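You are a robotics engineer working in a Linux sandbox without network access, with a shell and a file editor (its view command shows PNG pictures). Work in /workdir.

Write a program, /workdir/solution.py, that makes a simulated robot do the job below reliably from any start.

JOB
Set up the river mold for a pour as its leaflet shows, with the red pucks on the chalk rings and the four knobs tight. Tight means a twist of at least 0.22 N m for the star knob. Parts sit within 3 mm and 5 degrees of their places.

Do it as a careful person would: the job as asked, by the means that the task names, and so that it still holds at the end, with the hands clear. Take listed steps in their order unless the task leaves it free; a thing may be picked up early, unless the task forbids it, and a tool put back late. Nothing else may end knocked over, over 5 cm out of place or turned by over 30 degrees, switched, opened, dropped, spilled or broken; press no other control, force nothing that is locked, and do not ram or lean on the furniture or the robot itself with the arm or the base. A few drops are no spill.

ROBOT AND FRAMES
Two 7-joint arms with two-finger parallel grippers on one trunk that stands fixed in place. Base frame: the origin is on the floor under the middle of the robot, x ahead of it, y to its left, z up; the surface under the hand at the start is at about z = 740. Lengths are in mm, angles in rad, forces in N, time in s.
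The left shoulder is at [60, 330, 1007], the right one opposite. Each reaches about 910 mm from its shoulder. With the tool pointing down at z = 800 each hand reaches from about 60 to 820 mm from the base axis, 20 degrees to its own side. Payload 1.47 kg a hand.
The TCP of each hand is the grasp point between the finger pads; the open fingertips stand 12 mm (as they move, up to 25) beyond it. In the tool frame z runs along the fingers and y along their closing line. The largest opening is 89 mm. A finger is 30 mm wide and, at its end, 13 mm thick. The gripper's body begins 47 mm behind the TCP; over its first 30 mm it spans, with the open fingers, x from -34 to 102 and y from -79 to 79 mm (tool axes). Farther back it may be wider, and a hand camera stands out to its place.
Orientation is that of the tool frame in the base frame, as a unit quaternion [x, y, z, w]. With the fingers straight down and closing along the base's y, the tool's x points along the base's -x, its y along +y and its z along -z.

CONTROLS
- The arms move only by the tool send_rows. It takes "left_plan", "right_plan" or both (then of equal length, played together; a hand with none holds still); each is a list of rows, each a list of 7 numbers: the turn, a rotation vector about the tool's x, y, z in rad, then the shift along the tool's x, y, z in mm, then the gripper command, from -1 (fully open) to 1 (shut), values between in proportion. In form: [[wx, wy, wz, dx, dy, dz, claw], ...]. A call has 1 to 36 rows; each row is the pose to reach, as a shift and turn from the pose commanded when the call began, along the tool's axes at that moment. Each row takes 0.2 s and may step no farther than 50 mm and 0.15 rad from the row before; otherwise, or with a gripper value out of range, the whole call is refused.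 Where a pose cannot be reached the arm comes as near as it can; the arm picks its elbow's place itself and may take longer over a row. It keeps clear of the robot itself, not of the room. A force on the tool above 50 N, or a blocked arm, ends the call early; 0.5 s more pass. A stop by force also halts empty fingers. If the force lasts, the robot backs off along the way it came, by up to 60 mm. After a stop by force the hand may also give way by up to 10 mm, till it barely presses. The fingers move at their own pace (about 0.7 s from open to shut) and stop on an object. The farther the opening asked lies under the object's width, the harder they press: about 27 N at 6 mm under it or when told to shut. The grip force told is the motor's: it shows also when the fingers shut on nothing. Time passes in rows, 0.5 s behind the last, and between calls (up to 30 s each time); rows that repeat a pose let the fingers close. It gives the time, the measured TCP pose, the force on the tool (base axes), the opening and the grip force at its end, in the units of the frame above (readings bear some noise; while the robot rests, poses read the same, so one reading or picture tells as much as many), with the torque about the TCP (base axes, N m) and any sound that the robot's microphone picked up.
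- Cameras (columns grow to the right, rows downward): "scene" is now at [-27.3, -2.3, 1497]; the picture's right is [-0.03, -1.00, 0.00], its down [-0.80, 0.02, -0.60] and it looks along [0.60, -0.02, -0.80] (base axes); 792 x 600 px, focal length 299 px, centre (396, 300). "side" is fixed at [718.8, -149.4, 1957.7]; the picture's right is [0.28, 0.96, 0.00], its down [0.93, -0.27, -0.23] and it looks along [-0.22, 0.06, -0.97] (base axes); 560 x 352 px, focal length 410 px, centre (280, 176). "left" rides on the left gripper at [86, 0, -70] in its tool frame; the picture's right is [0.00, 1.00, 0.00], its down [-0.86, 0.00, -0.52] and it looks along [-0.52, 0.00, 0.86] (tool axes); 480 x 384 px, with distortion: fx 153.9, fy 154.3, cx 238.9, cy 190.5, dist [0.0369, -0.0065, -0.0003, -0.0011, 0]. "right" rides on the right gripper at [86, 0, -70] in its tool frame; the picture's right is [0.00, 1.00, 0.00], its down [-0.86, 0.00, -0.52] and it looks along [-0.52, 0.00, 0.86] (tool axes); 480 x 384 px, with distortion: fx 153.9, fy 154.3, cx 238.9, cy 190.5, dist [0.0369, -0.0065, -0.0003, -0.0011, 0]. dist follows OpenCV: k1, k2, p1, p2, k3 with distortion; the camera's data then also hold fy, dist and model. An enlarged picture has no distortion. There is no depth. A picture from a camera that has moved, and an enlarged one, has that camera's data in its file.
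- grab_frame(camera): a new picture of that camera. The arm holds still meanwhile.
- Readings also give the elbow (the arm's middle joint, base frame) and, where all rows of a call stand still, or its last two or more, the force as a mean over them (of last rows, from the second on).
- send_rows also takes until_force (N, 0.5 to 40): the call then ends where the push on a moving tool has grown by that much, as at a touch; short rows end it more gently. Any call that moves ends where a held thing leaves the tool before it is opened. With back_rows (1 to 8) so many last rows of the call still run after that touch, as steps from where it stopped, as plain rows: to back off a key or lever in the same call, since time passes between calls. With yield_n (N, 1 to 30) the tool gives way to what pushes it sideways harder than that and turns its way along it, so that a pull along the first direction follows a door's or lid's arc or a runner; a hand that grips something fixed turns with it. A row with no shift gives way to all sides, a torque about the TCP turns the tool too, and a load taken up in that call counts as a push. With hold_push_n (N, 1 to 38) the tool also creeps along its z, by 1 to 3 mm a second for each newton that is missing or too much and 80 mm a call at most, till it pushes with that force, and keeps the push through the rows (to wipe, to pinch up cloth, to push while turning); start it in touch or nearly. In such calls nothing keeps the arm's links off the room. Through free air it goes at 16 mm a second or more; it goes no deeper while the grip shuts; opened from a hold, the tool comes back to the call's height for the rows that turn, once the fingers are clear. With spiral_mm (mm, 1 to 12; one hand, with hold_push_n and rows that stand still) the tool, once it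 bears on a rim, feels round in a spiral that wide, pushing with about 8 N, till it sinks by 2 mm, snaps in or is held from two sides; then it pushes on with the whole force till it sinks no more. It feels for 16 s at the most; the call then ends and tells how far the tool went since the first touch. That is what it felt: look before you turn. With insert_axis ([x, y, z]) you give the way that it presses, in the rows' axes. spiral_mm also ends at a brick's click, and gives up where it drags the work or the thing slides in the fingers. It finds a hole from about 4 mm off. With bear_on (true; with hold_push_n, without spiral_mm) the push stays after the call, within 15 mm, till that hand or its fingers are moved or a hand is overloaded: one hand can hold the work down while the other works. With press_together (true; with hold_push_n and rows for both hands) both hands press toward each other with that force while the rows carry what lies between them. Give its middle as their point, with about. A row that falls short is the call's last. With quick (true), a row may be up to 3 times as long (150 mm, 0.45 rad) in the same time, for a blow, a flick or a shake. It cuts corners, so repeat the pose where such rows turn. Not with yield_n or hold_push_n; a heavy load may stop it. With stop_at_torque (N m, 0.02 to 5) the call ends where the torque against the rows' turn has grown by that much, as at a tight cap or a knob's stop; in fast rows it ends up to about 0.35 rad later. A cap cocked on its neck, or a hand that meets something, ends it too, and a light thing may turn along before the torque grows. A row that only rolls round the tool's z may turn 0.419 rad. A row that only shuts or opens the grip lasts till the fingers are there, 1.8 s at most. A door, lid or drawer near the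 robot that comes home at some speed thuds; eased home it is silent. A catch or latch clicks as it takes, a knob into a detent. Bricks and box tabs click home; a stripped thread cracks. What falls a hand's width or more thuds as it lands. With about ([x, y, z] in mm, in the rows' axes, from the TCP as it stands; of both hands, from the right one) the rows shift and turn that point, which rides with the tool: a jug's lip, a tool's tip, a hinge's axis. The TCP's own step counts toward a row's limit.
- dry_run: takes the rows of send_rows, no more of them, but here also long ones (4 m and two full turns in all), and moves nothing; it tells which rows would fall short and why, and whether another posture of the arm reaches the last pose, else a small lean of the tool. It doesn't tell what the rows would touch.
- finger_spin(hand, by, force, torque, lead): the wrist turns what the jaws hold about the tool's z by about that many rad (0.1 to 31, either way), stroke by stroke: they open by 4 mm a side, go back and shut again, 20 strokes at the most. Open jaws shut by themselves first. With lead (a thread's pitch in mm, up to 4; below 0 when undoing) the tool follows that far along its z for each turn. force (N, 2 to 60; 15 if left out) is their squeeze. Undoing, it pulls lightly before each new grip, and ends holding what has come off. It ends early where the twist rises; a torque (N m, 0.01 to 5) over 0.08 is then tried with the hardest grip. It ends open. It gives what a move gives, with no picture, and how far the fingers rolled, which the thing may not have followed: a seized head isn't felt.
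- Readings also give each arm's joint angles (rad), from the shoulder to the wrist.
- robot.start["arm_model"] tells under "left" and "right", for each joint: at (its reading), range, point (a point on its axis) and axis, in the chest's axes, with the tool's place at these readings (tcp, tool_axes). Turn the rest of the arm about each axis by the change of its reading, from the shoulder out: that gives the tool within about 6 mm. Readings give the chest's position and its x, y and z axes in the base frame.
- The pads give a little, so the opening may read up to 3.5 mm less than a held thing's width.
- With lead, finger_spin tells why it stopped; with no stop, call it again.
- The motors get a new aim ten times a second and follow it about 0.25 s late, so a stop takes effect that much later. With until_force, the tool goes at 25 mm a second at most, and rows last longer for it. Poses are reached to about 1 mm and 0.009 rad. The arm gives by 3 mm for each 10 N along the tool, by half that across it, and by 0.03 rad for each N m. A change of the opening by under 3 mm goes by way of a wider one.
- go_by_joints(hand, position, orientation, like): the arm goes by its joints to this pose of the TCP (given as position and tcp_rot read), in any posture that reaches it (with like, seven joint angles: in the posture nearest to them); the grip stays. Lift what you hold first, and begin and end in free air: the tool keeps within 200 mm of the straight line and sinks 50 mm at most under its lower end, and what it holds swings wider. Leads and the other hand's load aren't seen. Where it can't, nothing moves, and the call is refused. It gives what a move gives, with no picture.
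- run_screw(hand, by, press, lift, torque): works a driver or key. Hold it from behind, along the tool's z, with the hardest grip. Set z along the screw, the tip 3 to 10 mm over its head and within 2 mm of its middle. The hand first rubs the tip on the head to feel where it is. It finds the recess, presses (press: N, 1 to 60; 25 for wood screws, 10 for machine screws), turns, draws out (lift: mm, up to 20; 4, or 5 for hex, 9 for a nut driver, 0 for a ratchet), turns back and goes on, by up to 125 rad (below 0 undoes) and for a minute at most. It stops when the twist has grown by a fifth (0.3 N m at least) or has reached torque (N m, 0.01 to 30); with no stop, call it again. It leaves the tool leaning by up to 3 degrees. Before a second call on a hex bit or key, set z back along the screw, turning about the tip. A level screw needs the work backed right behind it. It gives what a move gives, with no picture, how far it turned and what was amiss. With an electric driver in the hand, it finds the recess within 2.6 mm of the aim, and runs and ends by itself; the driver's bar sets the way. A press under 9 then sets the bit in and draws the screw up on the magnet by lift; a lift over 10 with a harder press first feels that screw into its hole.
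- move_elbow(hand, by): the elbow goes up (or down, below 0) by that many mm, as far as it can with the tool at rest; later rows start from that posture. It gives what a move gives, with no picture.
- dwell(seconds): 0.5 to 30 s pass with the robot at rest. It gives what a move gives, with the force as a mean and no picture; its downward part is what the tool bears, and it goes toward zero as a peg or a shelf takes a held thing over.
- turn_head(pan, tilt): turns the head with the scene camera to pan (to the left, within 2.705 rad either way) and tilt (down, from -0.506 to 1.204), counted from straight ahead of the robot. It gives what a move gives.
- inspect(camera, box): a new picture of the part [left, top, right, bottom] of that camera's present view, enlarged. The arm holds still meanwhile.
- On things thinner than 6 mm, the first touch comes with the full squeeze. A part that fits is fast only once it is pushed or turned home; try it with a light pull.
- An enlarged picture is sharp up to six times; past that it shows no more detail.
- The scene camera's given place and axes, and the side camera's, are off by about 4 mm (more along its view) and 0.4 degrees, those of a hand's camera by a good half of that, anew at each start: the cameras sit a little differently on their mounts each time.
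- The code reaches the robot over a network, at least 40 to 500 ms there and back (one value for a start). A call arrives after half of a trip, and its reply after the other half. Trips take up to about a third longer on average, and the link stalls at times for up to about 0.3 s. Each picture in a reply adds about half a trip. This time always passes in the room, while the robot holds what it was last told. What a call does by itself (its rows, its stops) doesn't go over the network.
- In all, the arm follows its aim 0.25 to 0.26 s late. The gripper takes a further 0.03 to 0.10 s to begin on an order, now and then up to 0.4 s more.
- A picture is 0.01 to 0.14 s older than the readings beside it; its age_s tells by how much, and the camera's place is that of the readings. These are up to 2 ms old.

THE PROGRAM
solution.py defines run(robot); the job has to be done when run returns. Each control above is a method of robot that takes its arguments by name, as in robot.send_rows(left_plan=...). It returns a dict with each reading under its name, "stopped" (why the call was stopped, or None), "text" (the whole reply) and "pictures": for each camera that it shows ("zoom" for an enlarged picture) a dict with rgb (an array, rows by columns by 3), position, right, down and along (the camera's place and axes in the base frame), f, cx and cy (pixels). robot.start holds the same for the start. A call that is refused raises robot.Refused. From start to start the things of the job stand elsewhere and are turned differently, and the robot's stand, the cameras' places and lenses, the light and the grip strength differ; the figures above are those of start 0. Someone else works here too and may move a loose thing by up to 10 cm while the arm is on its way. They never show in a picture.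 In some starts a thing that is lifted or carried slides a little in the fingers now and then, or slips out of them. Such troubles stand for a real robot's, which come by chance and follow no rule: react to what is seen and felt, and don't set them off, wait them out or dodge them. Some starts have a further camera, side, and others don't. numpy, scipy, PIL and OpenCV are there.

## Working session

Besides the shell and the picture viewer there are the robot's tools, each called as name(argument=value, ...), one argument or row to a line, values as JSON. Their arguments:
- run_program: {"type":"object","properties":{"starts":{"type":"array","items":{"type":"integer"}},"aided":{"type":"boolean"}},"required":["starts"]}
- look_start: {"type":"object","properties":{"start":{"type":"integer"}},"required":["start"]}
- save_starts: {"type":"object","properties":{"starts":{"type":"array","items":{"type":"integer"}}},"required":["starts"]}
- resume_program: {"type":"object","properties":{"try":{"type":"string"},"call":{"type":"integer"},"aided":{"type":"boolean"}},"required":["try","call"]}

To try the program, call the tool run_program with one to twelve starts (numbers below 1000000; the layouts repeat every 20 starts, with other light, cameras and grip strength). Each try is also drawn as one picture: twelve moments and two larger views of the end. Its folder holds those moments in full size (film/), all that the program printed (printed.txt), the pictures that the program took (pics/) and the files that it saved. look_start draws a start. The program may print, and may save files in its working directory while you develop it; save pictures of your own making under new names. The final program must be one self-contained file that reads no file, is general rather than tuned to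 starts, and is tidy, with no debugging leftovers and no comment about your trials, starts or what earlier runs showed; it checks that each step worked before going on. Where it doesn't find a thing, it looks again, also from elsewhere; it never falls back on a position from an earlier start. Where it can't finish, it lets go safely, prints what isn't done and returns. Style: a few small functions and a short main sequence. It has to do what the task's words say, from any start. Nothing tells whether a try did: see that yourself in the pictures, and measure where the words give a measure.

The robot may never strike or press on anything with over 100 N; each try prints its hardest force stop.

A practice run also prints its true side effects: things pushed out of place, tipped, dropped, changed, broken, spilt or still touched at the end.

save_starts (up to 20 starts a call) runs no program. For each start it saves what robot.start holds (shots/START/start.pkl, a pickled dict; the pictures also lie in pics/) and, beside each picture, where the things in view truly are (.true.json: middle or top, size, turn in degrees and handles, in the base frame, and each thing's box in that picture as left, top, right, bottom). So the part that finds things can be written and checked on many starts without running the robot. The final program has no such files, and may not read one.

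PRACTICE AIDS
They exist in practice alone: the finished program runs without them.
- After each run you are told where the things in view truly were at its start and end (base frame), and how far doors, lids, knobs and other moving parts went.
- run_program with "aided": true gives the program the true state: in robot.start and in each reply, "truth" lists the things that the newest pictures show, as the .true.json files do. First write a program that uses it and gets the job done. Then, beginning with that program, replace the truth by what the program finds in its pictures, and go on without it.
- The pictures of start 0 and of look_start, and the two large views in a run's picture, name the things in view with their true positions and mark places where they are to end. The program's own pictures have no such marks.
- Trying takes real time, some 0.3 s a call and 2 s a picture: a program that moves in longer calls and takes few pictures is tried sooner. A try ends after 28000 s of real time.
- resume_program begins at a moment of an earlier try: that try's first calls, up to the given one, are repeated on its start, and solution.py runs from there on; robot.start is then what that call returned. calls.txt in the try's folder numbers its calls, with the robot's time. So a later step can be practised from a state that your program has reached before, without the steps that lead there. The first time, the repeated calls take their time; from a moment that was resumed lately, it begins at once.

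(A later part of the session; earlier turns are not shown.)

```bash
cd /workdir && cat src/c_arm.py src/d_bench.py | head -c 29000
```

```text
# ---------------------------------------------------------------- the robot

class Trouble(Exception):
    """A step did not work."""


HAND_CAMERA = pose((85.6, 0, -70), (0, -0.5440, 0)) @ flat(yaw=PI / 2)
UPPER_ARM, FOREARM, WRIST_SIDE, WRIST_DROP = 297.7, 351.2, 76.0, 247.0
OPEN = 89.0


def tip_beyond(opening):
    """How far the fingertips stand beyond the TCP."""
    return np.interp(opening, (0, 18, 36, 53, 71, 89), (24.8, 25.2, 24.5, 23.2, 19.8, 12.5))


def hand_boxes(opening):
    """The gripper as pairs of corners in the tool frame; the camera comes last."""
    inner, tip = opening / 2, tip_beyond(opening)
    finger = [(15, 0, 13, 40, 0), (16, -2, 17, 52, 38), (16, 0, 32, 72, 50)]
    boxes = [((-x, side * (inner + y0), tip - z0), (x, side * (inner + y1), tip - z1))
             for x, y0, y1, z0, z1 in finger for side in (-1, 1)]
    return boxes + [((-7, -87, -95), (7, 87, -46)), ((-30, -50, -150), (30, 50, -49)),
                    ((-42, -42, -290), (42, 42, -100)), ((-68, -30, -160), (-30, 30, -78)),
                    ((50, -20, -130), (104, 20, -54))]


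@functools.lru_cache(maxsize=64)
def hand_points(opening):
    """Points on the gripper's underside and on its edges."""
    points = []
    for index, (low, high) in enumerate(hand_boxes(opening)):
        pitch = 4 if index < 2 else 8
        x, y = np.meshgrid(*[np.linspace(a, b, int(abs(b - a) / pitch) + 2) for a, b in zip(low[:2], high[:2])])
        points.append(np.c_[x.ravel(), y.ravel(), np.full(x.size, high[2])])
        points += [[(a, b, z) for a in (low[0], high[0]) for b in np.linspace(low[1], high[1], 3)]
                   for z in np.arange(low[2], high[2], 20)]
    return np.vstack(points)


def pointing_down(position, yaw):
    """The tool pose with the fingers straight down and the hand camera toward the yaw."""
    return flat(*position, yaw) @ pose(turn=(PI, 0, 0))


def backed(tool, by):
    """The tool drawn back by that much: unless it is level, as steeply upward as the fingers let it."""
    way = UP - tool[2, 1] * tool[:3, 1] if tool[2, 2] < -0.3 else -tool[:3, 2]
    return pose(by * way / norm(way)) @ tool


class Camera:
    def __init__(self, robot, name):
        self.robot, self.name = robot, name
        self.lens = robot.start["pictures"][name]
        self.mount, self.white = np.eye(4), np.full(3, 210.0)

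    def shoot(self, frame, points):
        """An enlarged picture that holds the points, with the camera at about that frame."""
        size = np.array(self.lens["rgb"].shape[1::-1])
        local = carry_points(inverse(frame), points)
        rays = np.clip(local[:, :2] / np.maximum(local[:, 2:], 1), -1.7, 1.7)
        rays *= 1 + self.lens.get("dist", [0])[0] * np.minimum(norm(rays), 1.2)[:, None] ** 2
        pixels = np.clip(rays * self.lens["f"] + (self.lens["cx"], self.lens["cy"]), 0, size)
        low, high = pixels.min(axis=0), pixels.max(axis=0)
        half = np.maximum((high - low) / 2, size / 12)
        middle = np.clip((low + high) / 2, half, size - half)
        reply = self.robot.inspect(camera=self.name, box=[int(v) for v in (*(middle - half), *(middle + half))])
        DBG.pic(self.name, reply)  #DBG
        return Picture(reply["pictures"]["zoom"], self.mount, self.white)


class Arm:
    def __init__(self, robot, side):
        self.robot, self.side = robot, side
        self.sign = 1 if side == "left" else -1
        self.shoulder = np.array([60.0, 330.0 * self.sign, 1007.0])
        self.camera = Camera(robot, side)
        self.opening, self.parked, self.task = OPEN, False, None
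        self.read(robot.start)

    def read(self, reply):
        DBG.reply(self, reply)  #DBG
        self.pose = pose(reply[self.side + "_position"], Rotation.from_quat(reply[self.side + "_tcp_rot"]).as_rotvec())
        self.width = reply[self.side + "_width"]
        self.force = np.array(reply.get(self.side + "_mean force", reply[self.side + "_wrist_force"]))  #DBG
        self.text = reply["text"]  #DBG
        self.elbow = np.array(reply[self.side + "_elbow"])
        self.stopped = reply["stopped"]

    @property
    def is_holding(self):
        return self.opening == 0 and self.width > 5

    def rows(self, steps, **options):
        claw = float(np.clip(1 - 2 * self.opening / OPEN, -1, 1))
        plan = [[*map(float, step[3:]), *map(float, step[:3]), claw] for step in steps]
        self.read(self.robot.send_rows(**{self.side + "_plan": plan}, **options))

    def move(self, target, pace=25.0, **options):
        """Goes straight to the target; tells whether it got there without a stop."""
        step = offset(self.pose, target)
        count = min(int(max(norm(step[:3]) / pace, norm(step[3:]) / 0.1)) + 1, 36)
        self.rows([step * (i + 1) / count for i in range(count)], **options)
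        return not self.stopped

    def open_to(self, opening):
        self.opening = opening
        self.rows([np.zeros(6)])

    def posture(self, target, slack=10.0):
        """The joint angles, with the elbow on top, that reach the target; None if it is out of reach."""
        axis = target[:3, 2]
        toward = target[:3, 3] - WRIST_DROP * axis - self.shoulder
        azimuth = math.atan2(toward[1], toward[0])
        radial = np.array([math.cos(azimuth), math.sin(azimuth), 0])
        ahead = radial - (radial @ axis) * axis
        wrist = toward - WRIST_SIDE * ahead / norm(ahead)
        span = norm(wrist)
        roll = math.atan2(target[:3, 1] @ ahead, target[:3, 0] @ ahead)
        if not 200 < span < UPPER_ARM + FOREARM - slack or abs(roll) > PI - 0.2:
            return None
        lift = math.acos((UPPER_ARM ** 2 + span ** 2 - FOREARM ** 2) / (2 * UPPER_ARM * span))
        bend = math.acos((span ** 2 - UPPER_ARM ** 2 - FOREARM ** 2) / (2 * UPPER_ARM * FOREARM))
        shoulder, elbow = math.atan2(wrist @ radial, wrist[2]) - lift - 0.177, bend + 0.4
        return np.array([-self.sign * azimuth, shoulder, 0, elbow, 0,
                         PI - shoulder - elbow - math.asin(axis @ radial), self.sign * roll])

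    def drawn_in(self, target):
        """The target, moved toward the shoulder and turned as far as it takes to reach it."""
        inward = (self.shoulder - target[:3, 3]) * (1, 1, 0)
        for distance, turn in itertools.product(range(0, 400, 3), (0, 0.1, -0.1, 0.25)):
            nearer = pose(inward / norm(inward) * distance) @ target @ flat(yaw=turn)
            if self.posture(nearer, 8) is not None:
                return nearer
        raise Trouble("a place is out of reach")

    def between(self, start, end, share):
        """A pose on the arc round the shoulder from start to end; it arches upward if the tool's lean changes."""
        ends = []
        for frame in (start, end):
            x, y, z = frame[:3, 3] - self.shoulder
            local = flat(yaw=-math.atan2(y, x)) @ frame
            tilt = Rotation.align_vectors([local[:3, 2]], [-UP])[0].as_rotvec()
            ends.append(np.array([math.atan2(y, x), math.hypot(x, y), z, yaw_of(pose(turn=-tilt) @ local), *tilt]))
        azimuth, radius, z, yaw, *tilt = ends[0] + share * (ends[1] - ends[0])
        z += min(100, 130 * abs(tilt_of(start) - tilt_of(end))) * math.sin(PI * share)
        return flat(*self.shoulder, azimuth) @ pose((radius, 0, z), tilt) @ pointing_down((0, 0, 0), yaw)

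    def swing(self, target):
        """Goes to the target by the joints, in legs, from and to free air."""
        start, self.parked = self.pose, False
        legs = int(norm(target[:3, 3] - start[:3, 3]) / 450 + abs(tilt_of(start) - tilt_of(target)) / 0.4) + 1
        for leg in range(legs):
            goal = self.drawn_in(self.between(start, target, (leg + 1) / legs))
            try:
                self.read(self.robot.go_by_joints(hand=self.side, position=goal[:3, 3].tolist(),
                                                  orientation=Rotation.from_matrix(goal[:3, :3]).as_quat().tolist(),
                                                  like=self.posture(goal, 0).tolist()))
            except self.robot.Refused:
                DBG.say('REFUSED swing', self.pose[:3, 3], self.pose[:3, 2], goal[:3, 3], goal[:3, 2], self.posture(goal, 0))  #DBG
                if self.move(self.drawn_in(self.between(start, target, (leg + 0.5) / legs))):
                    self.move(goal)
            if self.stopped:
                return False
        return True

    def look(self, points):
        picture = self.camera.shoot(self.pose @ HAND_CAMERA, points)
        self.pose = picture.given @ inverse(HAND_CAMERA)
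        picture.arm_solids = self.solids()
        return picture

    def solids(self):
        """What the arm hides from a camera."""
        wrist = carry_points(self.pose, (0, 0, -WRIST_DROP))
        forearm = pose(self.elbow, Rotation.align_vectors([wrist - self.elbow], [UP])[0].as_rotvec())
        return [box(self.pose, *corners) for corners in hand_boxes(self.width)] + [
            box(forearm, (-55, -55, -50), (55, 55, norm(wrist - self.elbow) + 30))]


# ---------------------------------------------------------------- the bench

WORK_AREA = ((250, 900), (-780, 620))
SEARCH_SITES = np.array([(x, y) for x in (400, 660) for y in (-560, -280, 0, 280, 500)], float)
STUDS = [(x, y) for y in (75, -75) for x in (90, -90)]
SAFE_Z = TABLE + 123
SURE, CERTAIN = 0.6, 0.75


class Part:
    def __init__(self, shape, frame):
        self.shape, self.frame, self.is_seated = shape, frame, False

    def corners(self, margin=0.0):
        return self.shape.corners(self.frame, margin)

    @property
    def has_toppled(self):
        return tilt_of(self.frame) > (0.7 if self.shape.is_long else 0.1)

    @property
    def is_overturned(self):
        return tilt_of(self.frame) > 2.2


class Bench:
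    """What is known of the mold and of the parts, and the ways to look at them."""

    def __init__(self, robot):
        self.robot = robot
        self.arms = [Arm(robot, "left"), Arm(robot, "right")]
        self.head, self.head_frame = Camera(robot, "scene"), None
        self.plate, self.studs, self.leaflet, self.parts = None, [], None, []
        self.last_seen, self.setbacks = collections.defaultdict(list), collections.Counter()

    @property
    def mold(self):
        return self.plate.frame

    def things(self, but=None):
        return [thing for thing in (self.plate, *self.studs, *self.parts) if thing is not but]

    def solids(self, but=None):
        return [thing.shape.solid(thing.frame) for thing in self.things(but)]

    def clearance(self, points, but=None):
        """How far the points keep from the things on the table and from the leaning leaflet."""
        low, high = points.min(axis=0) - ROOMY, points.max(axis=0) + ROOMY
        near = [thing for thing in self.things(but)
                if norm(np.clip(thing.frame[:3, 3], low, high) - thing.frame[:3, 3]) < thing.shape.reach]
        return min([thing.shape.clearance(thing.frame, points) for thing in near] + [self.off_leaflet(points).min()])

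    def off_leaflet(self, points):
        """How far each point keeps from the leaflet."""
        if self.leaflet is None:
            return np.full(len(points), ROOMY)
        along, behind, above = carry_points(inverse(self.leaflet), points).T
        return np.maximum(np.abs(along) - 215, 0.5 * above - 0.87 * (behind + 22)).clip(max=ROOMY)

    def aloft(self, tool, load=()):
        """The tool's pose straight above, where the hand and its load (points in its frame) clear everything."""
        points = np.vstack([hand_points(18), *load])
        return raised(tool, max(0, SAFE_Z - carry_points(tool, points)[:, 2].min()))

    def way_is_clear(self, arm, start, end, load=()):
        """Whether the arm can swing from start to end, and keeps off the leaflet."""
        points = np.vstack([hand_points(60), *load])
        try:
            way = [arm.drawn_in(arm.between(start, end, share)) for share in np.linspace(0.1, 0.9, 9)]
        except Trouble:
            return False
        return all(self.off_leaflet(carry_points(tool, points)).min() > 15 for tool in way)

    def way_round(self, arm, end, load):
        """The poses that lead to the end round the mold rather than over it, if there is such a way."""
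        def corner(x, y, share):
            tool = arm.between(arm.pose, end, share)
            old, new = tool[:3, 3] - arm.shoulder, carry_points(self.mold, (x, y, 0)) - arm.shoulder
            turned = flat(yaw=math.atan2(new[1], new[0]) - math.atan2(old[1], old[0])) @ tool
            turned[:2, 3] = (arm.shoulder + new)[:2]
            return turned

        def length(way):
            legs = list(zip([arm.pose, *way], way))
            if not all(arm.posture(tool) is not None for tool in way[:-1]) or not all(
                    self.way_is_clear(arm, *leg, load) for leg in legs):
                return math.inf
            line = np.array([arm.between(*leg, share)[:3, 3] for leg in legs for share in np.linspace(0, 1, 16)])
            is_over = (np.abs(carry_points(inverse(self.mold), line)[1:, :2]) < (66, 142)).all(axis=1)
            return norm(np.diff(line, axis=0)) @ (1 + 15 * is_over)

        corners = list(itertools.product((120, -120), (190, -190)))
        return min([[end]] + [[corner(x, y, 0.5), end] for x, y in corners]
                   + [[corner(x, y, 0.3), corner(-x, y, 0.7), end] for x, y in corners], key=length)

    def rise(self, arm, load=()):
        """Lifts the hand till it and its load are clear of everything; tells whether nothing stopped it."""
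        top = self.aloft(arm.pose, load)
        height = top[2, 3] - arm.pose[2, 3]
        if height < 3:
            return True
        if arm.posture(top, 8) is None and height > 50 and not arm.move(raised(arm.pose, 45)):
            return False
        return arm.move(arm.drawn_in(top))

    def park(self, *arms):
        for arm in arms or self.arms:
            if not arm.parked and not arm.task:
                self.rise(arm)
                arm.parked = arm.swing(pointing_down((250, 560 * arm.sign, 1000), 0))

    def head_view(self, points):
        picture = self.head.shoot(self.head_frame, points)
        picture.frame, picture.arm_solids = self.head_frame, [solid for arm in self.arms for solid in arm.solids()]
        return picture

    def look_around(self, site, radius):
        """Pictures of a site on the table from two sides with a hand camera, and with the head."""
        points = [(site[0] + x, site[1] + y, TABLE + 20) for x, y in circle(radius, count=8)]
        arm, other = sorted(self.arms, key=lambda arm: norm(arm.shoulder[:2] - site[:2]))
        self.park(other)
        self.rise(arm)
        pictures = []
        for turn in (PI / 2, -PI / 2):
            x, y = site[:2] - arm.shoulder[:2]
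            arm.swing(pointing_down((*site[:2], TABLE + 240), math.atan2(y, x) + turn))
            pictures.append(arm.look(points))
            if norm(site[:2] - self.mold[:2, 3]) < 100 < radius:
                self.register(arm, pictures[-1:])
        self.park(arm)
        return pictures + [self.head_view(points)]

    def survey_views(self):
        self.park()
        (x0, x1), (y0, y1) = WORK_AREA
        return [self.head_view(list(itertools.product((x0, x1), (y - 30, y + (y1 - y0) / 3 + 30), (TABLE, TABLE + 45))))
                for y in np.linspace(y0, y1, 4)[:-1]]

    def find_plate(self):
        """Finds the base plate with the head, turning it further if need be."""
        for pan in (-0.1, 0.2, -0.4):
            self.robot.turn_head(pan=pan, tilt=0.93)
            self.head_frame = Picture(self.robot.grab_frame(camera="scene")["pictures"]["scene"]).given
            pictures = self.survey_views()
            guesses = candidates(PLATE, pictures, ((330, 720), (-400, 300)), TABLE + PLATE.height)[:3]
            fits = [fit_plate(guess @ flat(yaw=yaw), pictures) for guess in guesses for yaw in (0, PI)]
            frame, share = max(fits, key=lambda entry: entry[1], default=(None, 0))
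            DBG.say('plate', frame[:3, 3], [round(entry[1], 3) for entry in fits])  #DBG
            if share > CERTAIN:
                self.plate = Part(PLATE, flat(*frame[:2, 3], TABLE + PLATE.height, yaw_of(frame)))
                self.head_frame = self.mold @ inverse(frame) @ self.head_frame
                return
        raise Trouble("the base plate is not to be seen")

    def plate_views(self, arm):
        """The hand camera's given pose and the plate as seen from it, with the wrist turned four ways."""
        views = []
        toward = self.mold[:3, 3] - arm.shoulder
        for turn in (2.4, 0.8, -0.8, -2.4):
            yaw = math.atan2(toward[1], toward[0]) + turn
            arm.swing(pointing_down(self.mold[:3, 3] + (0, 0, 150), yaw))
            picture = arm.look(self.plate.corners(15))
            frame, share = fit_plate(self.mold, [picture])
            DBG.say('cal', round(share, 2), six(offset(self.mold, frame)))  #DBG
            DBG.fit('cal', PLATE, frame, share, [picture], arm.solids())  #DBG
            if share > CERTAIN:
                views.append((picture.given, inverse(picture.frame) @ frame))
                white = np.median(top_colours(PLATE, frame, [picture]), axis=0) * arm.camera.white
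        if len(views) < 3:
            raise Trouble(f"the {arm.side} hand camera does not show the base plate")
        arm.camera.white = white
        self.park(arm)
        return views

    def calibrate(self):
        """Works out where the plate truly is and how the cameras sit on their mounts."""
        views = [self.plate_views(arm) for arm in self.arms]
        reading, mounting = np.repeat([0.5, 0.0015], 3), np.repeat([2.0, 0.0035], 3)

        def misses(x):
            mold = self.mold @ flat(x[0], x[1], 0, x[2])
            return np.concatenate([offset(nudged(given, mount), mold @ inverse(seen)) / reading
                                   for mount, own in zip((x[3:9], x[9:]), views) for given, seen in own]
                                  + [x[3:9] / mounting, x[9:] / mounting])

        x = least_squares(misses, np.zeros(15), x_scale=np.r_[1, 1, 0.003, mounting, mounting]).x
        DBG.say('calibration', x * np.r_[1, 1, 1000, 1, 1, 1, 1000, 1000, 1000, 1, 1, 1, 1000, 1000, 1000], misses(x).reshape(-1, 6).std(0))  #DBG
        shift = self.mold @ flat(x[0], x[1], 0, x[2]) @ inverse(self.mold)
        self.plate.frame, self.head_frame = shift @ self.mold, shift @ self.head_frame
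        for arm, mount in zip(self.arms, (x[3:9], x[9:])):
            arm.camera.mount = nudged(np.eye(4), mount)
        self.studs = [Part(shape, self.mold @ flat(x, y, shape.height)) for x, y in STUDS for shape in (STUD, NUT)]
        picture = self.head_view(self.plate.corners(25))
        frame, share = fit(PLATE, self.mold, (2, 2, 4, 0.01, 0.01, 0.005), [picture], self.solids(self.plate))
        picture.frame = self.head_frame = self.mold @ inverse(frame) @ picture.frame
        DBG.fit('head', PLATE, self.mold, share, [picture], self.solids(self.plate))  #DBG
        DBG.say('mold', self.mold[:3, 3], yaw_of(self.mold), 'head', offset(picture.given, self.head_frame) * [1, 1, 1, 1000, 1000, 1000])  #DBG
        DBG.say('head share', round(share, 2))  #DBG
        if share < CERTAIN:
            raise Trouble("the head camera does not show the base plate")
        self.head.white = np.median(top_colours(PLATE, self.mold, [picture]), axis=0) * self.head.white

    def is_free(self, shape, frame, but=None, room=-3):
        """Whether a part could be there with that much room beside it."""
        points, outward = carry_points(frame, shape.skin[:, :3]), shape.skin[:, 3:] @ frame[:3, :3].T
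        sides = (points[:, 2] > points[:, 2].min() + 3) & (np.abs(outward[:, 2]) < 0.5)
        return all(self.clearance((points + by * outward)[sides], but) > 0 for by in np.arange(room, -4, -7))

    def search(self, shape, pictures, area):
        """The poses, best first, of unknown parts of this shape that stand on the table or where one was last."""
        solids, found, count = self.solids(), [], self.missing(shape)
        guesses = self.last_seen[shape][-1:] + candidates(shape, pictures, area, TABLE + shape.height)
        guesses = (guess for guess in guesses if self.is_free(shape, guess))
        for guess in itertools.islice(guesses, count + 6):
            frame, share = settle(shape, guess, pictures, solids)
            if shape is LONG_WALL:
                side = max((frame, frame @ flat(yaw=PI)), key=lambda way: spot_contrast(shape, way, pictures, solids))
                frame, share = settle(shape, side, pictures, solids)
            found.append((likeness(shape, frame, share, pictures, solids), frame))
        DBG.say('search', shape.name, ' '.join(f'{q:.2f}({g[0,3]:.0f},{g[1,3]:.0f},{np.degrees(yaw_of(g)):.0f})' for q, g in sorted(found, key=lambda entry: -entry[0])[:count + 3]))  #DBG
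        return [frame for sureness, frame in sorted(found, key=lambda entry: -entry[0]) if sureness > SURE]

    def survey(self):
        """Looks over the mold and the table: forgets the parts that have gone, and adds those that stand about."""
        close = self.look_around(self.mold[:2, 3], 190) if any(part.is_seated for part in self.parts) else []
        pictures = self.survey_views()
        if self.leaflet is None:
            x, y = self.mold[:2, 3]
            feet = candidates(LEAFLET_FOOT, pictures, ((x + 200, x + 420), (y - 250, y + 250)), TABLE)
            self.leaflet = next((foot @ flat(yaw=PI) for foot in feet if abs(yaw_of(foot) - PI / 2) < 0.4), None)
        for part in [part for part in self.parts if not (part.is_seated and part.shape in (BAR, KNOB, LEVEL))]:
            self.review(part, close if part.is_seated else pictures)
        for shape in KIT:
            self.add_standing(shape, pictures, WORK_AREA)

    def review(self, part, pictures):
        """Notes it if the pictures show that a part has been moved, or that a long wall leans in its groove."""
        shape, solids = part.shape, self.solids(part)
        rim = carry_points(part.frame, np.c_[shape.rim.data, np.zeros(shape.rim.n)])
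        if np.any([picture.sees(rim, solids) for picture in pictures], axis=0).mean() < 0.7:
            return
        leans = (0, 0.1, 0.19, 0.36) if shape is LONG_WALL and part.is_seated else (0,)
        guesses = [part.frame @ pose((0, 0, -shape.height), (lean, 0, 0)) @ flat(z=shape.height) for lean in leans]
        frame, share = max((settle(shape, guess, pictures, solids) for guess in guesses), key=lambda entry: entry[1])
        sureness = share if part.has_toppled else likeness(shape, frame, share, pictures, solids)
        shift = offset(part.frame, frame)[:3] * ((0, 1, 0) if shape in WALLS and part.is_seated else 1)
        DBG.say('review', part.shape.name, 'seated' if part.is_seated else 'loose', round(share, 2), round(sureness, 2), six(offset(part.frame, frame)))  #DBG
        if sureness < (0.3 if part.is_seated or tilt_of(part.frame) > 0.1 else 0.5):
            self.forget(part)
        elif share > SURE and norm(shift) > 2.5:
            part.frame, part.is_seated = frame, False

    def forget(self, part):
        self.parts = [other for other in self.parts if other is not part]
        self.last_seen[part.shape].append(part.frame)

    def loose(self, shape):
        return [part for part in self.parts if part.shape is shape and not part.is_seated]

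    def missing(self, shape):
        return KIT[shape] - sum(part.shape is shape for part in self.parts)

    def add_standing(self, shape, pictures, area):
        """Adds the parts that stand about. A round one that was lost gets a closer look: it may lie on its side."""
        for frame in self.search(shape, pictures, area) if self.missing(shape) else ():
            if not self.missing(shape) or not self.is_free(shape, frame):
                continue
            if self.last_seen[shape] and shape in (PUCK, LEVEL):
                self.add_from_close(shape, frame)
            else:
                self.parts.append(Part(shape, frame))

    def can_rest(self, shape, middles):
        """Which of these places for a part's middle lie before the leaflet and near something that bears it."""
        reach = math.hypot(shape.half[0], shape.height / 2) + 2
        borne = middles[:, 2] < TABLE + reach
        skins = cKDTree(np.vstack([carry_points(thing.frame, thing.shape.skin[:, :3]) for thing in self.things()]))
        borne[~borne] = skins.query(middles[~borne], distance_upper_bound=reach)[0] < reach
        return borne & (self.off_leaflet(middles) > 0)

    def locate(self, shape, pictures, site, radius):
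        """The likeliest pose of a part that lies near the site, and how sure that is."""
        solids, rated = self.solids(), []
        for score, guess in hunt(shape, pictures, self.things(), self.can_rest, site, radius):
            for frame in (guess, shape.flipped(guess)):
                for play in (2.5, 1.0):
                    frame, share = fit(shape, frame, (play, play, play, *0.8 * play / shape.levers), pictures, solids)
                skin = carry_points(frame, np.vstack([shape.skin[:, :3], shape.points]))
                gap = min(self.clearance(skin), skin[:, 2].min() - TABLE)
                share *= 1 + telltales(shape, frame, pictures, solids)
                sureness = share + 0.4 * score - 0.03 * max(0, abs(gap) - 3)
                rated.append((sureness * (self.clearance((frame @ shape.middle)[None, :3, 3]) > 0), frame))
                DBG.rated = rated  #DBG
        sureness, frame = max(rated, key=lambda entry: entry[0] * (1 + agreement(shape, entry[1], pictures, solids)))
        return at_rest(shape, frame), sureness

    def add_from_close(self, shape, frame):
        """Adds a part that seems to be about there, in the pose that a closer look shows, if it does."""
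        site = (frame @ shape.middle)[:2, 3]
        pictures = self.look_around(site, norm(shape.half) + 40)
        frame, sureness = self.locate(shape, pictures, site, 25)
        DBG.fit('near', shape, frame, sureness, pictures, self.solids())  #DBG
        DBG.say('hunted', shape.name, round(sureness, 2), (frame @ shape.middle)[:3, 3], round(tilt_of(frame), 2), DBG.k)  #DBG
        if sureness > SURE:
            self.parts.append(Part(shape, frame))

    def add_fallen(self, shape, pictures, site):
        """Adds a part that lies near the site in any pose."""
        DBG.hunt(self, shape, pictures, site)  #DBG
        frame, sureness = self.locate(shape, pictures, site, 220)
        DBG.fit('far', shape, frame, sureness, pictures, self.solids())  #DBG
        if sureness > 0.35:
            self.add_from_close(shape, frame)

    def find(self, shape):
        """Looks with the hand cameras for parts that the head does not show: where one was last, then all over."""
        last = [self.mold @ flat(160), *self.last_seen[shape]][-1][:2, 3]
        for site in [last, *sorted(SEARCH_SITES, key=lambda site: norm(site - last))]:
            if self.missing(shape):
                pictures = self.look_around(site, 220)
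                self.add_standing(shape, pictures, site[:, None] + (-220, 220))
            if self.missing(shape):
                self.add_fallen(shape, pictures, site)

    def take_stock(self):
        self.survey()
        for shape in KIT:
            self.find(shape)

    def register(self, arm, pictures):
        """Corrects the arm's pose, and that of its pictures, by where these show the base plate."""
        spread = (0.7, 0.7, 0.7, 0.002, 0.002, 0.002)
        frame, share = fit(PLATE, self.mold, spread, pictures, self.solids(self.plate))
        DBG.fit('reg', PLATE, frame, share, pictures, self.solids(self.plate))  #DBG
        if share > 0.4:
            correction = self.mold @ inverse(frame)
            arm.pose = correction @ arm.pose
            for picture in pictures:
                picture.frame = correction @ picture.frame
```

```bash
cd /workdir && cat src/e_2handle.py src/f_main.py
```

```text
# ---------------------------------------------------------------- handling a part

TWIST, PITCH = 0.32, 1.25


def travel(bench, arm, target, load=()):
    """Takes the hand up and over to above the target, with the other hand out of the way. Knobs and the level
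    go round the mold, since the fingers could not fetch them from under the bars."""
    bench.park(*[other for other in bench.arms if other is not arm])
    above = bench.aloft(target, load)
    if not bench.rise(arm, load):
        raise Trouble(arm.stopped)
    if not len(load) and not bench.way_is_clear(arm, arm.pose, above):
        bench.park(arm)
    goes_round = arm.task and arm.task.part.shape in (KNOB, LEVEL)
    for tool in bench.way_round(arm, above, load) if goes_round else [above]:
        if goes_round: DBG.say('   via', tool[:3, 3] - bench.mold[:3, 3])  #DBG
        if not arm.swing(tool):
            raise Trouble(arm.stopped)


def sight(bench, arm, part, play):
    """Makes sure, with the hand camera, that the part is still where it was seen."""
    picture = arm.look(part.corners(8 + 3 * play))
    frame, share = settle(part.shape, part.frame, [picture], bench.solids(part), play)
    DBG.fit('sight', part.shape, frame, share, [picture], bench.solids(part))  #DBG
    DBG.say('sight', part.shape.name, round(share, 2), six(offset(part.frame, frame)), DBG.k)  #DBG
    if share < (0.45 if part.shape.is_long and not part.has_toppled else 0.3):
        raise Trouble(f"a {part.shape.name} is not where it was")
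    part.frame = frame


def grasp(bench, move):
    """Brings the fingers round the part, from above it, and shuts them."""
    arm, part, hold = move.arm, move.part, move.hold
    part.frame = move.pick.frame
    arm.open_to(move.pick.opening + 6)
    sight(bench, arm, part, 3.0)
    arm.move(backed(part.frame @ hold.tool, hold.depth + 8), until_force=5)
    sight(bench, arm, part, 1.5)
    arm.open_to(move.pick.opening)
    arm.move(part.frame @ hold.tool, until_force=4)
    DBG.say('at grasp', six(offset(part.frame @ hold.tool, arm.pose)))  #DBG
    if arm.stopped and offset(arm.pose, part.frame @ hold.tool)[2] > 3:
        raise Trouble(f"the fingers did not get down to a {part.shape.name}")
    arm.open_to(0)
    DBG.say('width', arm.width)  #DBG
    arm.task, move.in_hand = move, inverse(hold.tool)
    if abs(arm.width - hold.width + 1) > 5:
        let_go(move)
        raise Trouble(f"the fingers missed a {part.shape.name}")


def take_hold(bench, move):
    travel(bench, move.arm, backed(move.pick.tool, move.hold.depth + 8))
    grasp(bench, move)


def lift(move):
    if not move.arm.move(raised(move.arm.pose, 25), pace=8):
        raise Trouble(move.arm.stopped)


def measure(bench, arm, part, anchor, play, variants=()):
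    """Fits the part to pictures of the hand camera and the head; the anchor gives the guess of its pose."""
    shape, part.frame = part.shape, anchor()
    pictures = [arm.look(bench.plate.corners(8)), arm.look(part.corners(14))]
    bench.register(arm, pictures)
    pictures = [pictures[1], bench.head_view(part.corners(14))]
    closing, fits = np.abs(arm.pose[:3, 1] @ part.frame[:3, :3]), []
    for play, variant in [(play, flat()), (5, flat()), *[(3, variant) for variant in variants]]:
        if shape.is_long:
            turns = 0.0007, *np.maximum(closing[1:], 0.4) * play / shape.half[0]
        else:
            turns = 0.002, 0.002, 0.04 * play * shape.period + 0.001
        guess, spread = anchor() @ variant, (play, play, play if arm.is_holding else 1.5, *turns)
        frame, share = fit(shape, guess, spread, pictures, bench.solids(part))
        fits.append((frame, share, share - 0.008 * norm(offset(guess, frame)[:3]) - 0.03 * bool(fits)))
    part.frame, share, _ = max(fits, key=lambda entry: entry[2])
    DBG.fit('watch', part.shape, part.frame, share, pictures, bench.solids(part))  #DBG
    DBG.note = f'{fits[0][1]:.2f} {share:.2f} moved {six(offset(anchor(), part.frame))} {DBG.k}'  #DBG
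    return share


def watch(bench, move, play=1.0):
    """Measures how the part sits in the fingers; gives the height of its highest point over its landing."""
    arm, part = move.arm, move.part
    if not arm.is_holding:
        raise Trouble(f"a {part.shape.name} has slipped from the fingers")
    tool = move.hold.tool
    pivots = [tool @ pose(turn=(0, angle, 0)) @ inverse(tool) for angle in (-0.24, -0.12, 0.12, 0.24)]
    measure(bench, arm, part, lambda: arm.pose @ move.in_hand, play, pivots if play > 1 and part.shape.is_long else ())
    DBG.say('watch', DBG.note, 'off', six(offset(move.place.frame, part.frame)))  #DBG
    move.in_hand = inverse(arm.pose) @ part.frame
    return (part.corners()[:, 2] - part.shape.corners(move.place.frame)[:, 2]).max()


def steer(move, height, pace=25.0):
    """Brings the held part to that height over its landing, or as far as it goes without a push."""
    move.arm.move(raised(move.place.frame, height) @ inverse(move.in_hand), pace, until_force=4)


def jiggle(move):
    """Bears lightly on the held part and moves it about its place, so that it finds its way in."""
    arm, frame, size = move.arm, move.part.frame, move.part.shape.half[0]
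    level = raised(move.place.frame, frame[2, 3] - move.place.frame[2, 3])
    turns = np.arange(1, 31) / 30
    sway = 1.5 * np.sin(turns * PI) ** 0.5
    poses = [level @ flat(r * math.cos(a), r * math.sin(a), 0, min(r / size, 0.015) * math.sin(0.6 * a))
             for r, a in zip(sway, turns * 8 * PI)]
    arm.rows([offset(arm.pose, way @ inverse(move.in_hand)) for way in poses], hold_push_n=3.5,
             insert_axis=(-arm.pose[2, :3]).tolist())


def insert(bench, move):
    """Lowers the held part from above its seat into it; tells whether it went in."""
    for attempt in range(3):
        if attempt:
            jiggle(move)
            watch(bench, move)
        steer(move, -2, pace=3 if move.seat.entry < 20 else 25)
        if watch(bench, move) < (min(2.6, move.seat.entry / 2) or 6):
            return True
    return False


def aim(bench, move):
    """Nothing guides a puck: it is stood on the slab, where its height is known, till it is on its ring."""
    arm, part, ring = move.arm, move.part, move.place.frame
    for attempt in range(6):
        steer(move, -4, pace=2)
        watch(bench, move)
        ray = part.frame[:3, 3] - (arm.pose @ HAND_CAMERA)[:3, 3]
        part.frame = pose(ray * (ring[2, 3] - part.frame[2, 3]) / ray[2]) @ part.frame
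        move.in_hand = inverse(arm.pose) @ part.frame
        DBG.say('aim', (part.frame - ring)[:3, 3])  #DBG
        if apart(part.frame, ring) < 1 + attempt / 5:
            return
        steer(move, 3)


def set_down(bench, move):
    """Carries the held part to its landing. A long part that catches is aimed anew, a little along its length."""
    travel(bench, move.arm, move.place.tool, move.load)
    watch(bench, move, 2)
    for shift in (0, 2, -2):
        steer(move, move.seat.entry + 6)
        watch(bench, move, 1 + bool(shift))
        move.in_hand = move.in_hand @ flat(shift * move.part.shape.is_long)
        steer(move, move.seat.entry + 4)
        if insert(bench, move):
            return
    raise Trouble(f"a {move.part.shape.name} does not go into its place")


def let_go(move):
    arm = move.arm
    arm.open_to(move.place.opening)
    arm.task = None
    arm.move(backed(arm.pose, move.hold.depth + 12), pace=8)
    arm.move(raised(arm.pose, 25))


def hand_over(bench, offer):
    """Gives the held part to the other hand, which takes it from the top; gives that hand's move."""
    giver, part = offer.arm, offer.part
    travel(bench, giver, offer.place.tool, offer.load)
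    watch(bench, offer, 2)
    move = first_move(bench, [takeovers(bench, offer)])
    if move is None:
        raise Trouble(f"the other hand cannot take over a {part.shape.name}")
    move.arm.swing(backed(move.pick.tool, 160))
    move.arm.move(backed(move.pick.tool, 80))
    grasp(bench, move)
    let_go(offer)
    giver.move(backed(giver.pose, 80))
    return move


def drag(bench, move):
    """Draws a part along with the fingertips on its top."""
    arm, part, hold = move.arm, move.part, move.hold
    part.frame = move.pick.frame
    travel(bench, arm, move.pick.tool)
    arm.open_to(hold.width)
    arm.move(raised(part.frame @ hold.tool, 25), until_force=4)
    sight(bench, arm, part, 2.0)
    arm.move(raised(part.frame @ hold.tool, -3), until_force=3)
    step = offset(arm.pose, move.place.frame @ inverse(part.frame) @ arm.pose) * (1, 1, 0, 0, 0, 1)
    arm.rows([np.zeros(6)] * 3 + [step * (i + 1) / 12 for i in range(12)], hold_push_n=6)
    part.frame = move.place.frame
    arm.move(raised(arm.pose, 45), pace=10)
    sight(bench, arm, part, 5.0)


def tighten(bench, move):
    """Screws the held knob down till it resists with the twist asked for."""
    arm = move.arm
    for _ in range(6):
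        arm.read(arm.robot.finger_spin(hand=arm.side, by=31, force=15, torque=TWIST, lead=PITCH))
        arm.opening = arm.width
        DBG.say('spin', arm.pose[:3, 3], arm.stopped)  #DBG
        if arm.stopped:
            break
    if "twist" not in (arm.stopped or ""):
        raise Trouble("a knob does not get tight")


def check(bench, move):
    """Measures where the part has come to rest, and notes whether that is in its place."""
    part, level = move.part, move.seat.frame[2, 3]
    if part.has_toppled and not move.hold.depth:
        return
    guess = raised(part.frame, level - move.seat.landing[2, 3])
    turns = [flat(yaw=-0.42), flat(yaw=0.42)] if part.shape is KNOB else ()
    share = measure(bench, move.arm, part, lambda: guess, 1.5, turns)
    DBG.say('check', DBG.note, 'off', six(offset(move.place.frame, part.frame)), 'at', part.frame[:3, 3])  #DBG
    if share < 0.4 or part.has_toppled:
        raise Trouble(f"a {part.shape.name} does not stand upright where it was let go")
    if abs(part.frame[2, 3] - level) < 5 and tilt_of(part.frame) < 0.06:
        part.frame = flat(*part.frame[:2, 3], level, yaw_of(part.frame))
    part.is_seated = any(seat.has(part) for seat in empty_seats(bench, part.shape))
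    if move.seat.entry and part.shape is not SLAB and not part.is_seated:
        bench.setbacks[part.shape] += 1


# ---------------------------------------------------------------- the job

MOST_MOVES, MOST_SETBACKS = 90, 30
FINISH = {PUCK: aim, KNOB: tighten}


def carry_out(bench, move):
    """Makes the move; gives the move that ends it, which is the other hand's if that took over."""
    if not move.hold.depth:
        drag(bench, move)
        return move
    take_hold(bench, move)
    if not move.starts_in_seat:
        lift(move)
        move = move if move.seat else hand_over(bench, move)
        set_down(bench, move)
    elif move.part.shape in WALLS:
        insert(bench, move)
    if move.seat.entry and move.part.shape in FINISH:
        FINISH[move.part.shape](bench, move)
    let_go(move)
    return move


def put_aside(bench, move):
    """Sets a held part down where it came from or on a free spot; failing that, on whatever lies below it."""
    arm = move.arm
    places = [move.pick]
    if move.pick.frame[2, 3] > SAFE_Z:
        places = [place for spot in free_spots(bench, move.part)
                  for place in stances(bench, arm, move.part, spot.frame, move.hold)]
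    for place in places[:1]:
        move.place, move.seat = place, Seat(place.frame)
        with contextlib.suppress(Trouble, bench.robot.Refused):
            return set_down(bench, move)
    if arm.is_holding:
        arm.move(raised(arm.pose, TABLE + 25 - arm.pose[2, 3]), until_force=4)


def empty_hands(bench):
    """Lets go of whatever is held, safely; of two hands on one part, the one that came last lets go first."""
    for task in sorted((arm.task for arm in bench.arms if arm.task), key=lambda task: task.seat is None):
        if task.arm.is_holding and not all(arm.task for arm in bench.arms):
            put_aside(bench, task)
        task.part.frame = task.arm.pose @ task.in_hand
        let_go(task)


def recover(bench, parts):
    """Empties the hands after a trouble, and looks anew for the parts that it concerned."""
    empty_hands(bench)
    for part in parts:
        DBG.say('part at', part.frame[:3, 3])  #DBG
        bench.forget(part)
    bench.take_stock()


def next_shape(bench):
    """The first shape, in the leaflet's order, that still has an empty seat."""
    return next((shape for shape in KIT if empty_seats(bench, shape)), None)


def place_one(bench, shape):
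    """Makes one move toward seating a part of this shape, and recovers if that fails."""
    parts, weight = bench.loose(shape), MOST_SETBACKS // 3
    try:
        move = choose_move(bench, shape)
        DBG.say('MOVE' if move.hold.depth else 'MOVE drag', move.part.shape.name, move.arm.side, move.part.frame[:3, 3], round(tilt_of(move.part.frame), 2), '->', move.place.frame[:3, 3], round(move.cost, 1))  #DBG
        parts, shape, weight = [move.part], move.part.shape, 1
        check(bench, carry_out(bench, move))
    except (Trouble, bench.robot.Refused, ValueError) as trouble:
        print(f"Trying again with a {shape.name}: {trouble}.")
        DBG.say('TROUBLE', repr(trouble))  #DBG
        bench.setbacks[shape] += weight
        recover(bench, parts)


def assemble(bench):
    """Seats one part after another, and looks over everything again once the slabs, the pucks or all are in."""
    for _ in range(MOST_MOVES):
        shape = next_shape(bench)
        if shape is None or sum(bench.setbacks.values()) > MOST_SETBACKS:
            return
        DBG.save(bench, shape.name)  #DBG
        place_one(bench, shape)
        if shape in (SLAB, PUCK, LEVEL) and next_shape(bench) is not shape:
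            bench.take_stock()


def wind_up(bench):
    """Takes the hands clear, and tells what is not done."""
    DBG.save(bench, 'end')  #DBG
    for step in (empty_hands, Bench.park):
        with contextlib.suppress(Trouble, bench.robot.Refused):
            step(bench)
    for shape, count in KIT.items():
        undone = count - sum(part.shape is shape and part.is_seated for part in bench.parts)
        if undone:
            print(f"Not done: {shape.name}, {undone} of {count} not in place.")


def run(robot):
    bench = Bench(robot)
    DBG.bench = bench  #DBG
    try:
        bench.find_plate()
        bench.calibrate()
        bench.take_stock()
        assemble(bench)
    except (Trouble, robot.Refused) as trouble:
        print(f"Stopped: {trouble}.")
        DBG.say('GIVE UP', trouble)  #DBG
    finally:
        wind_up(bench)
```

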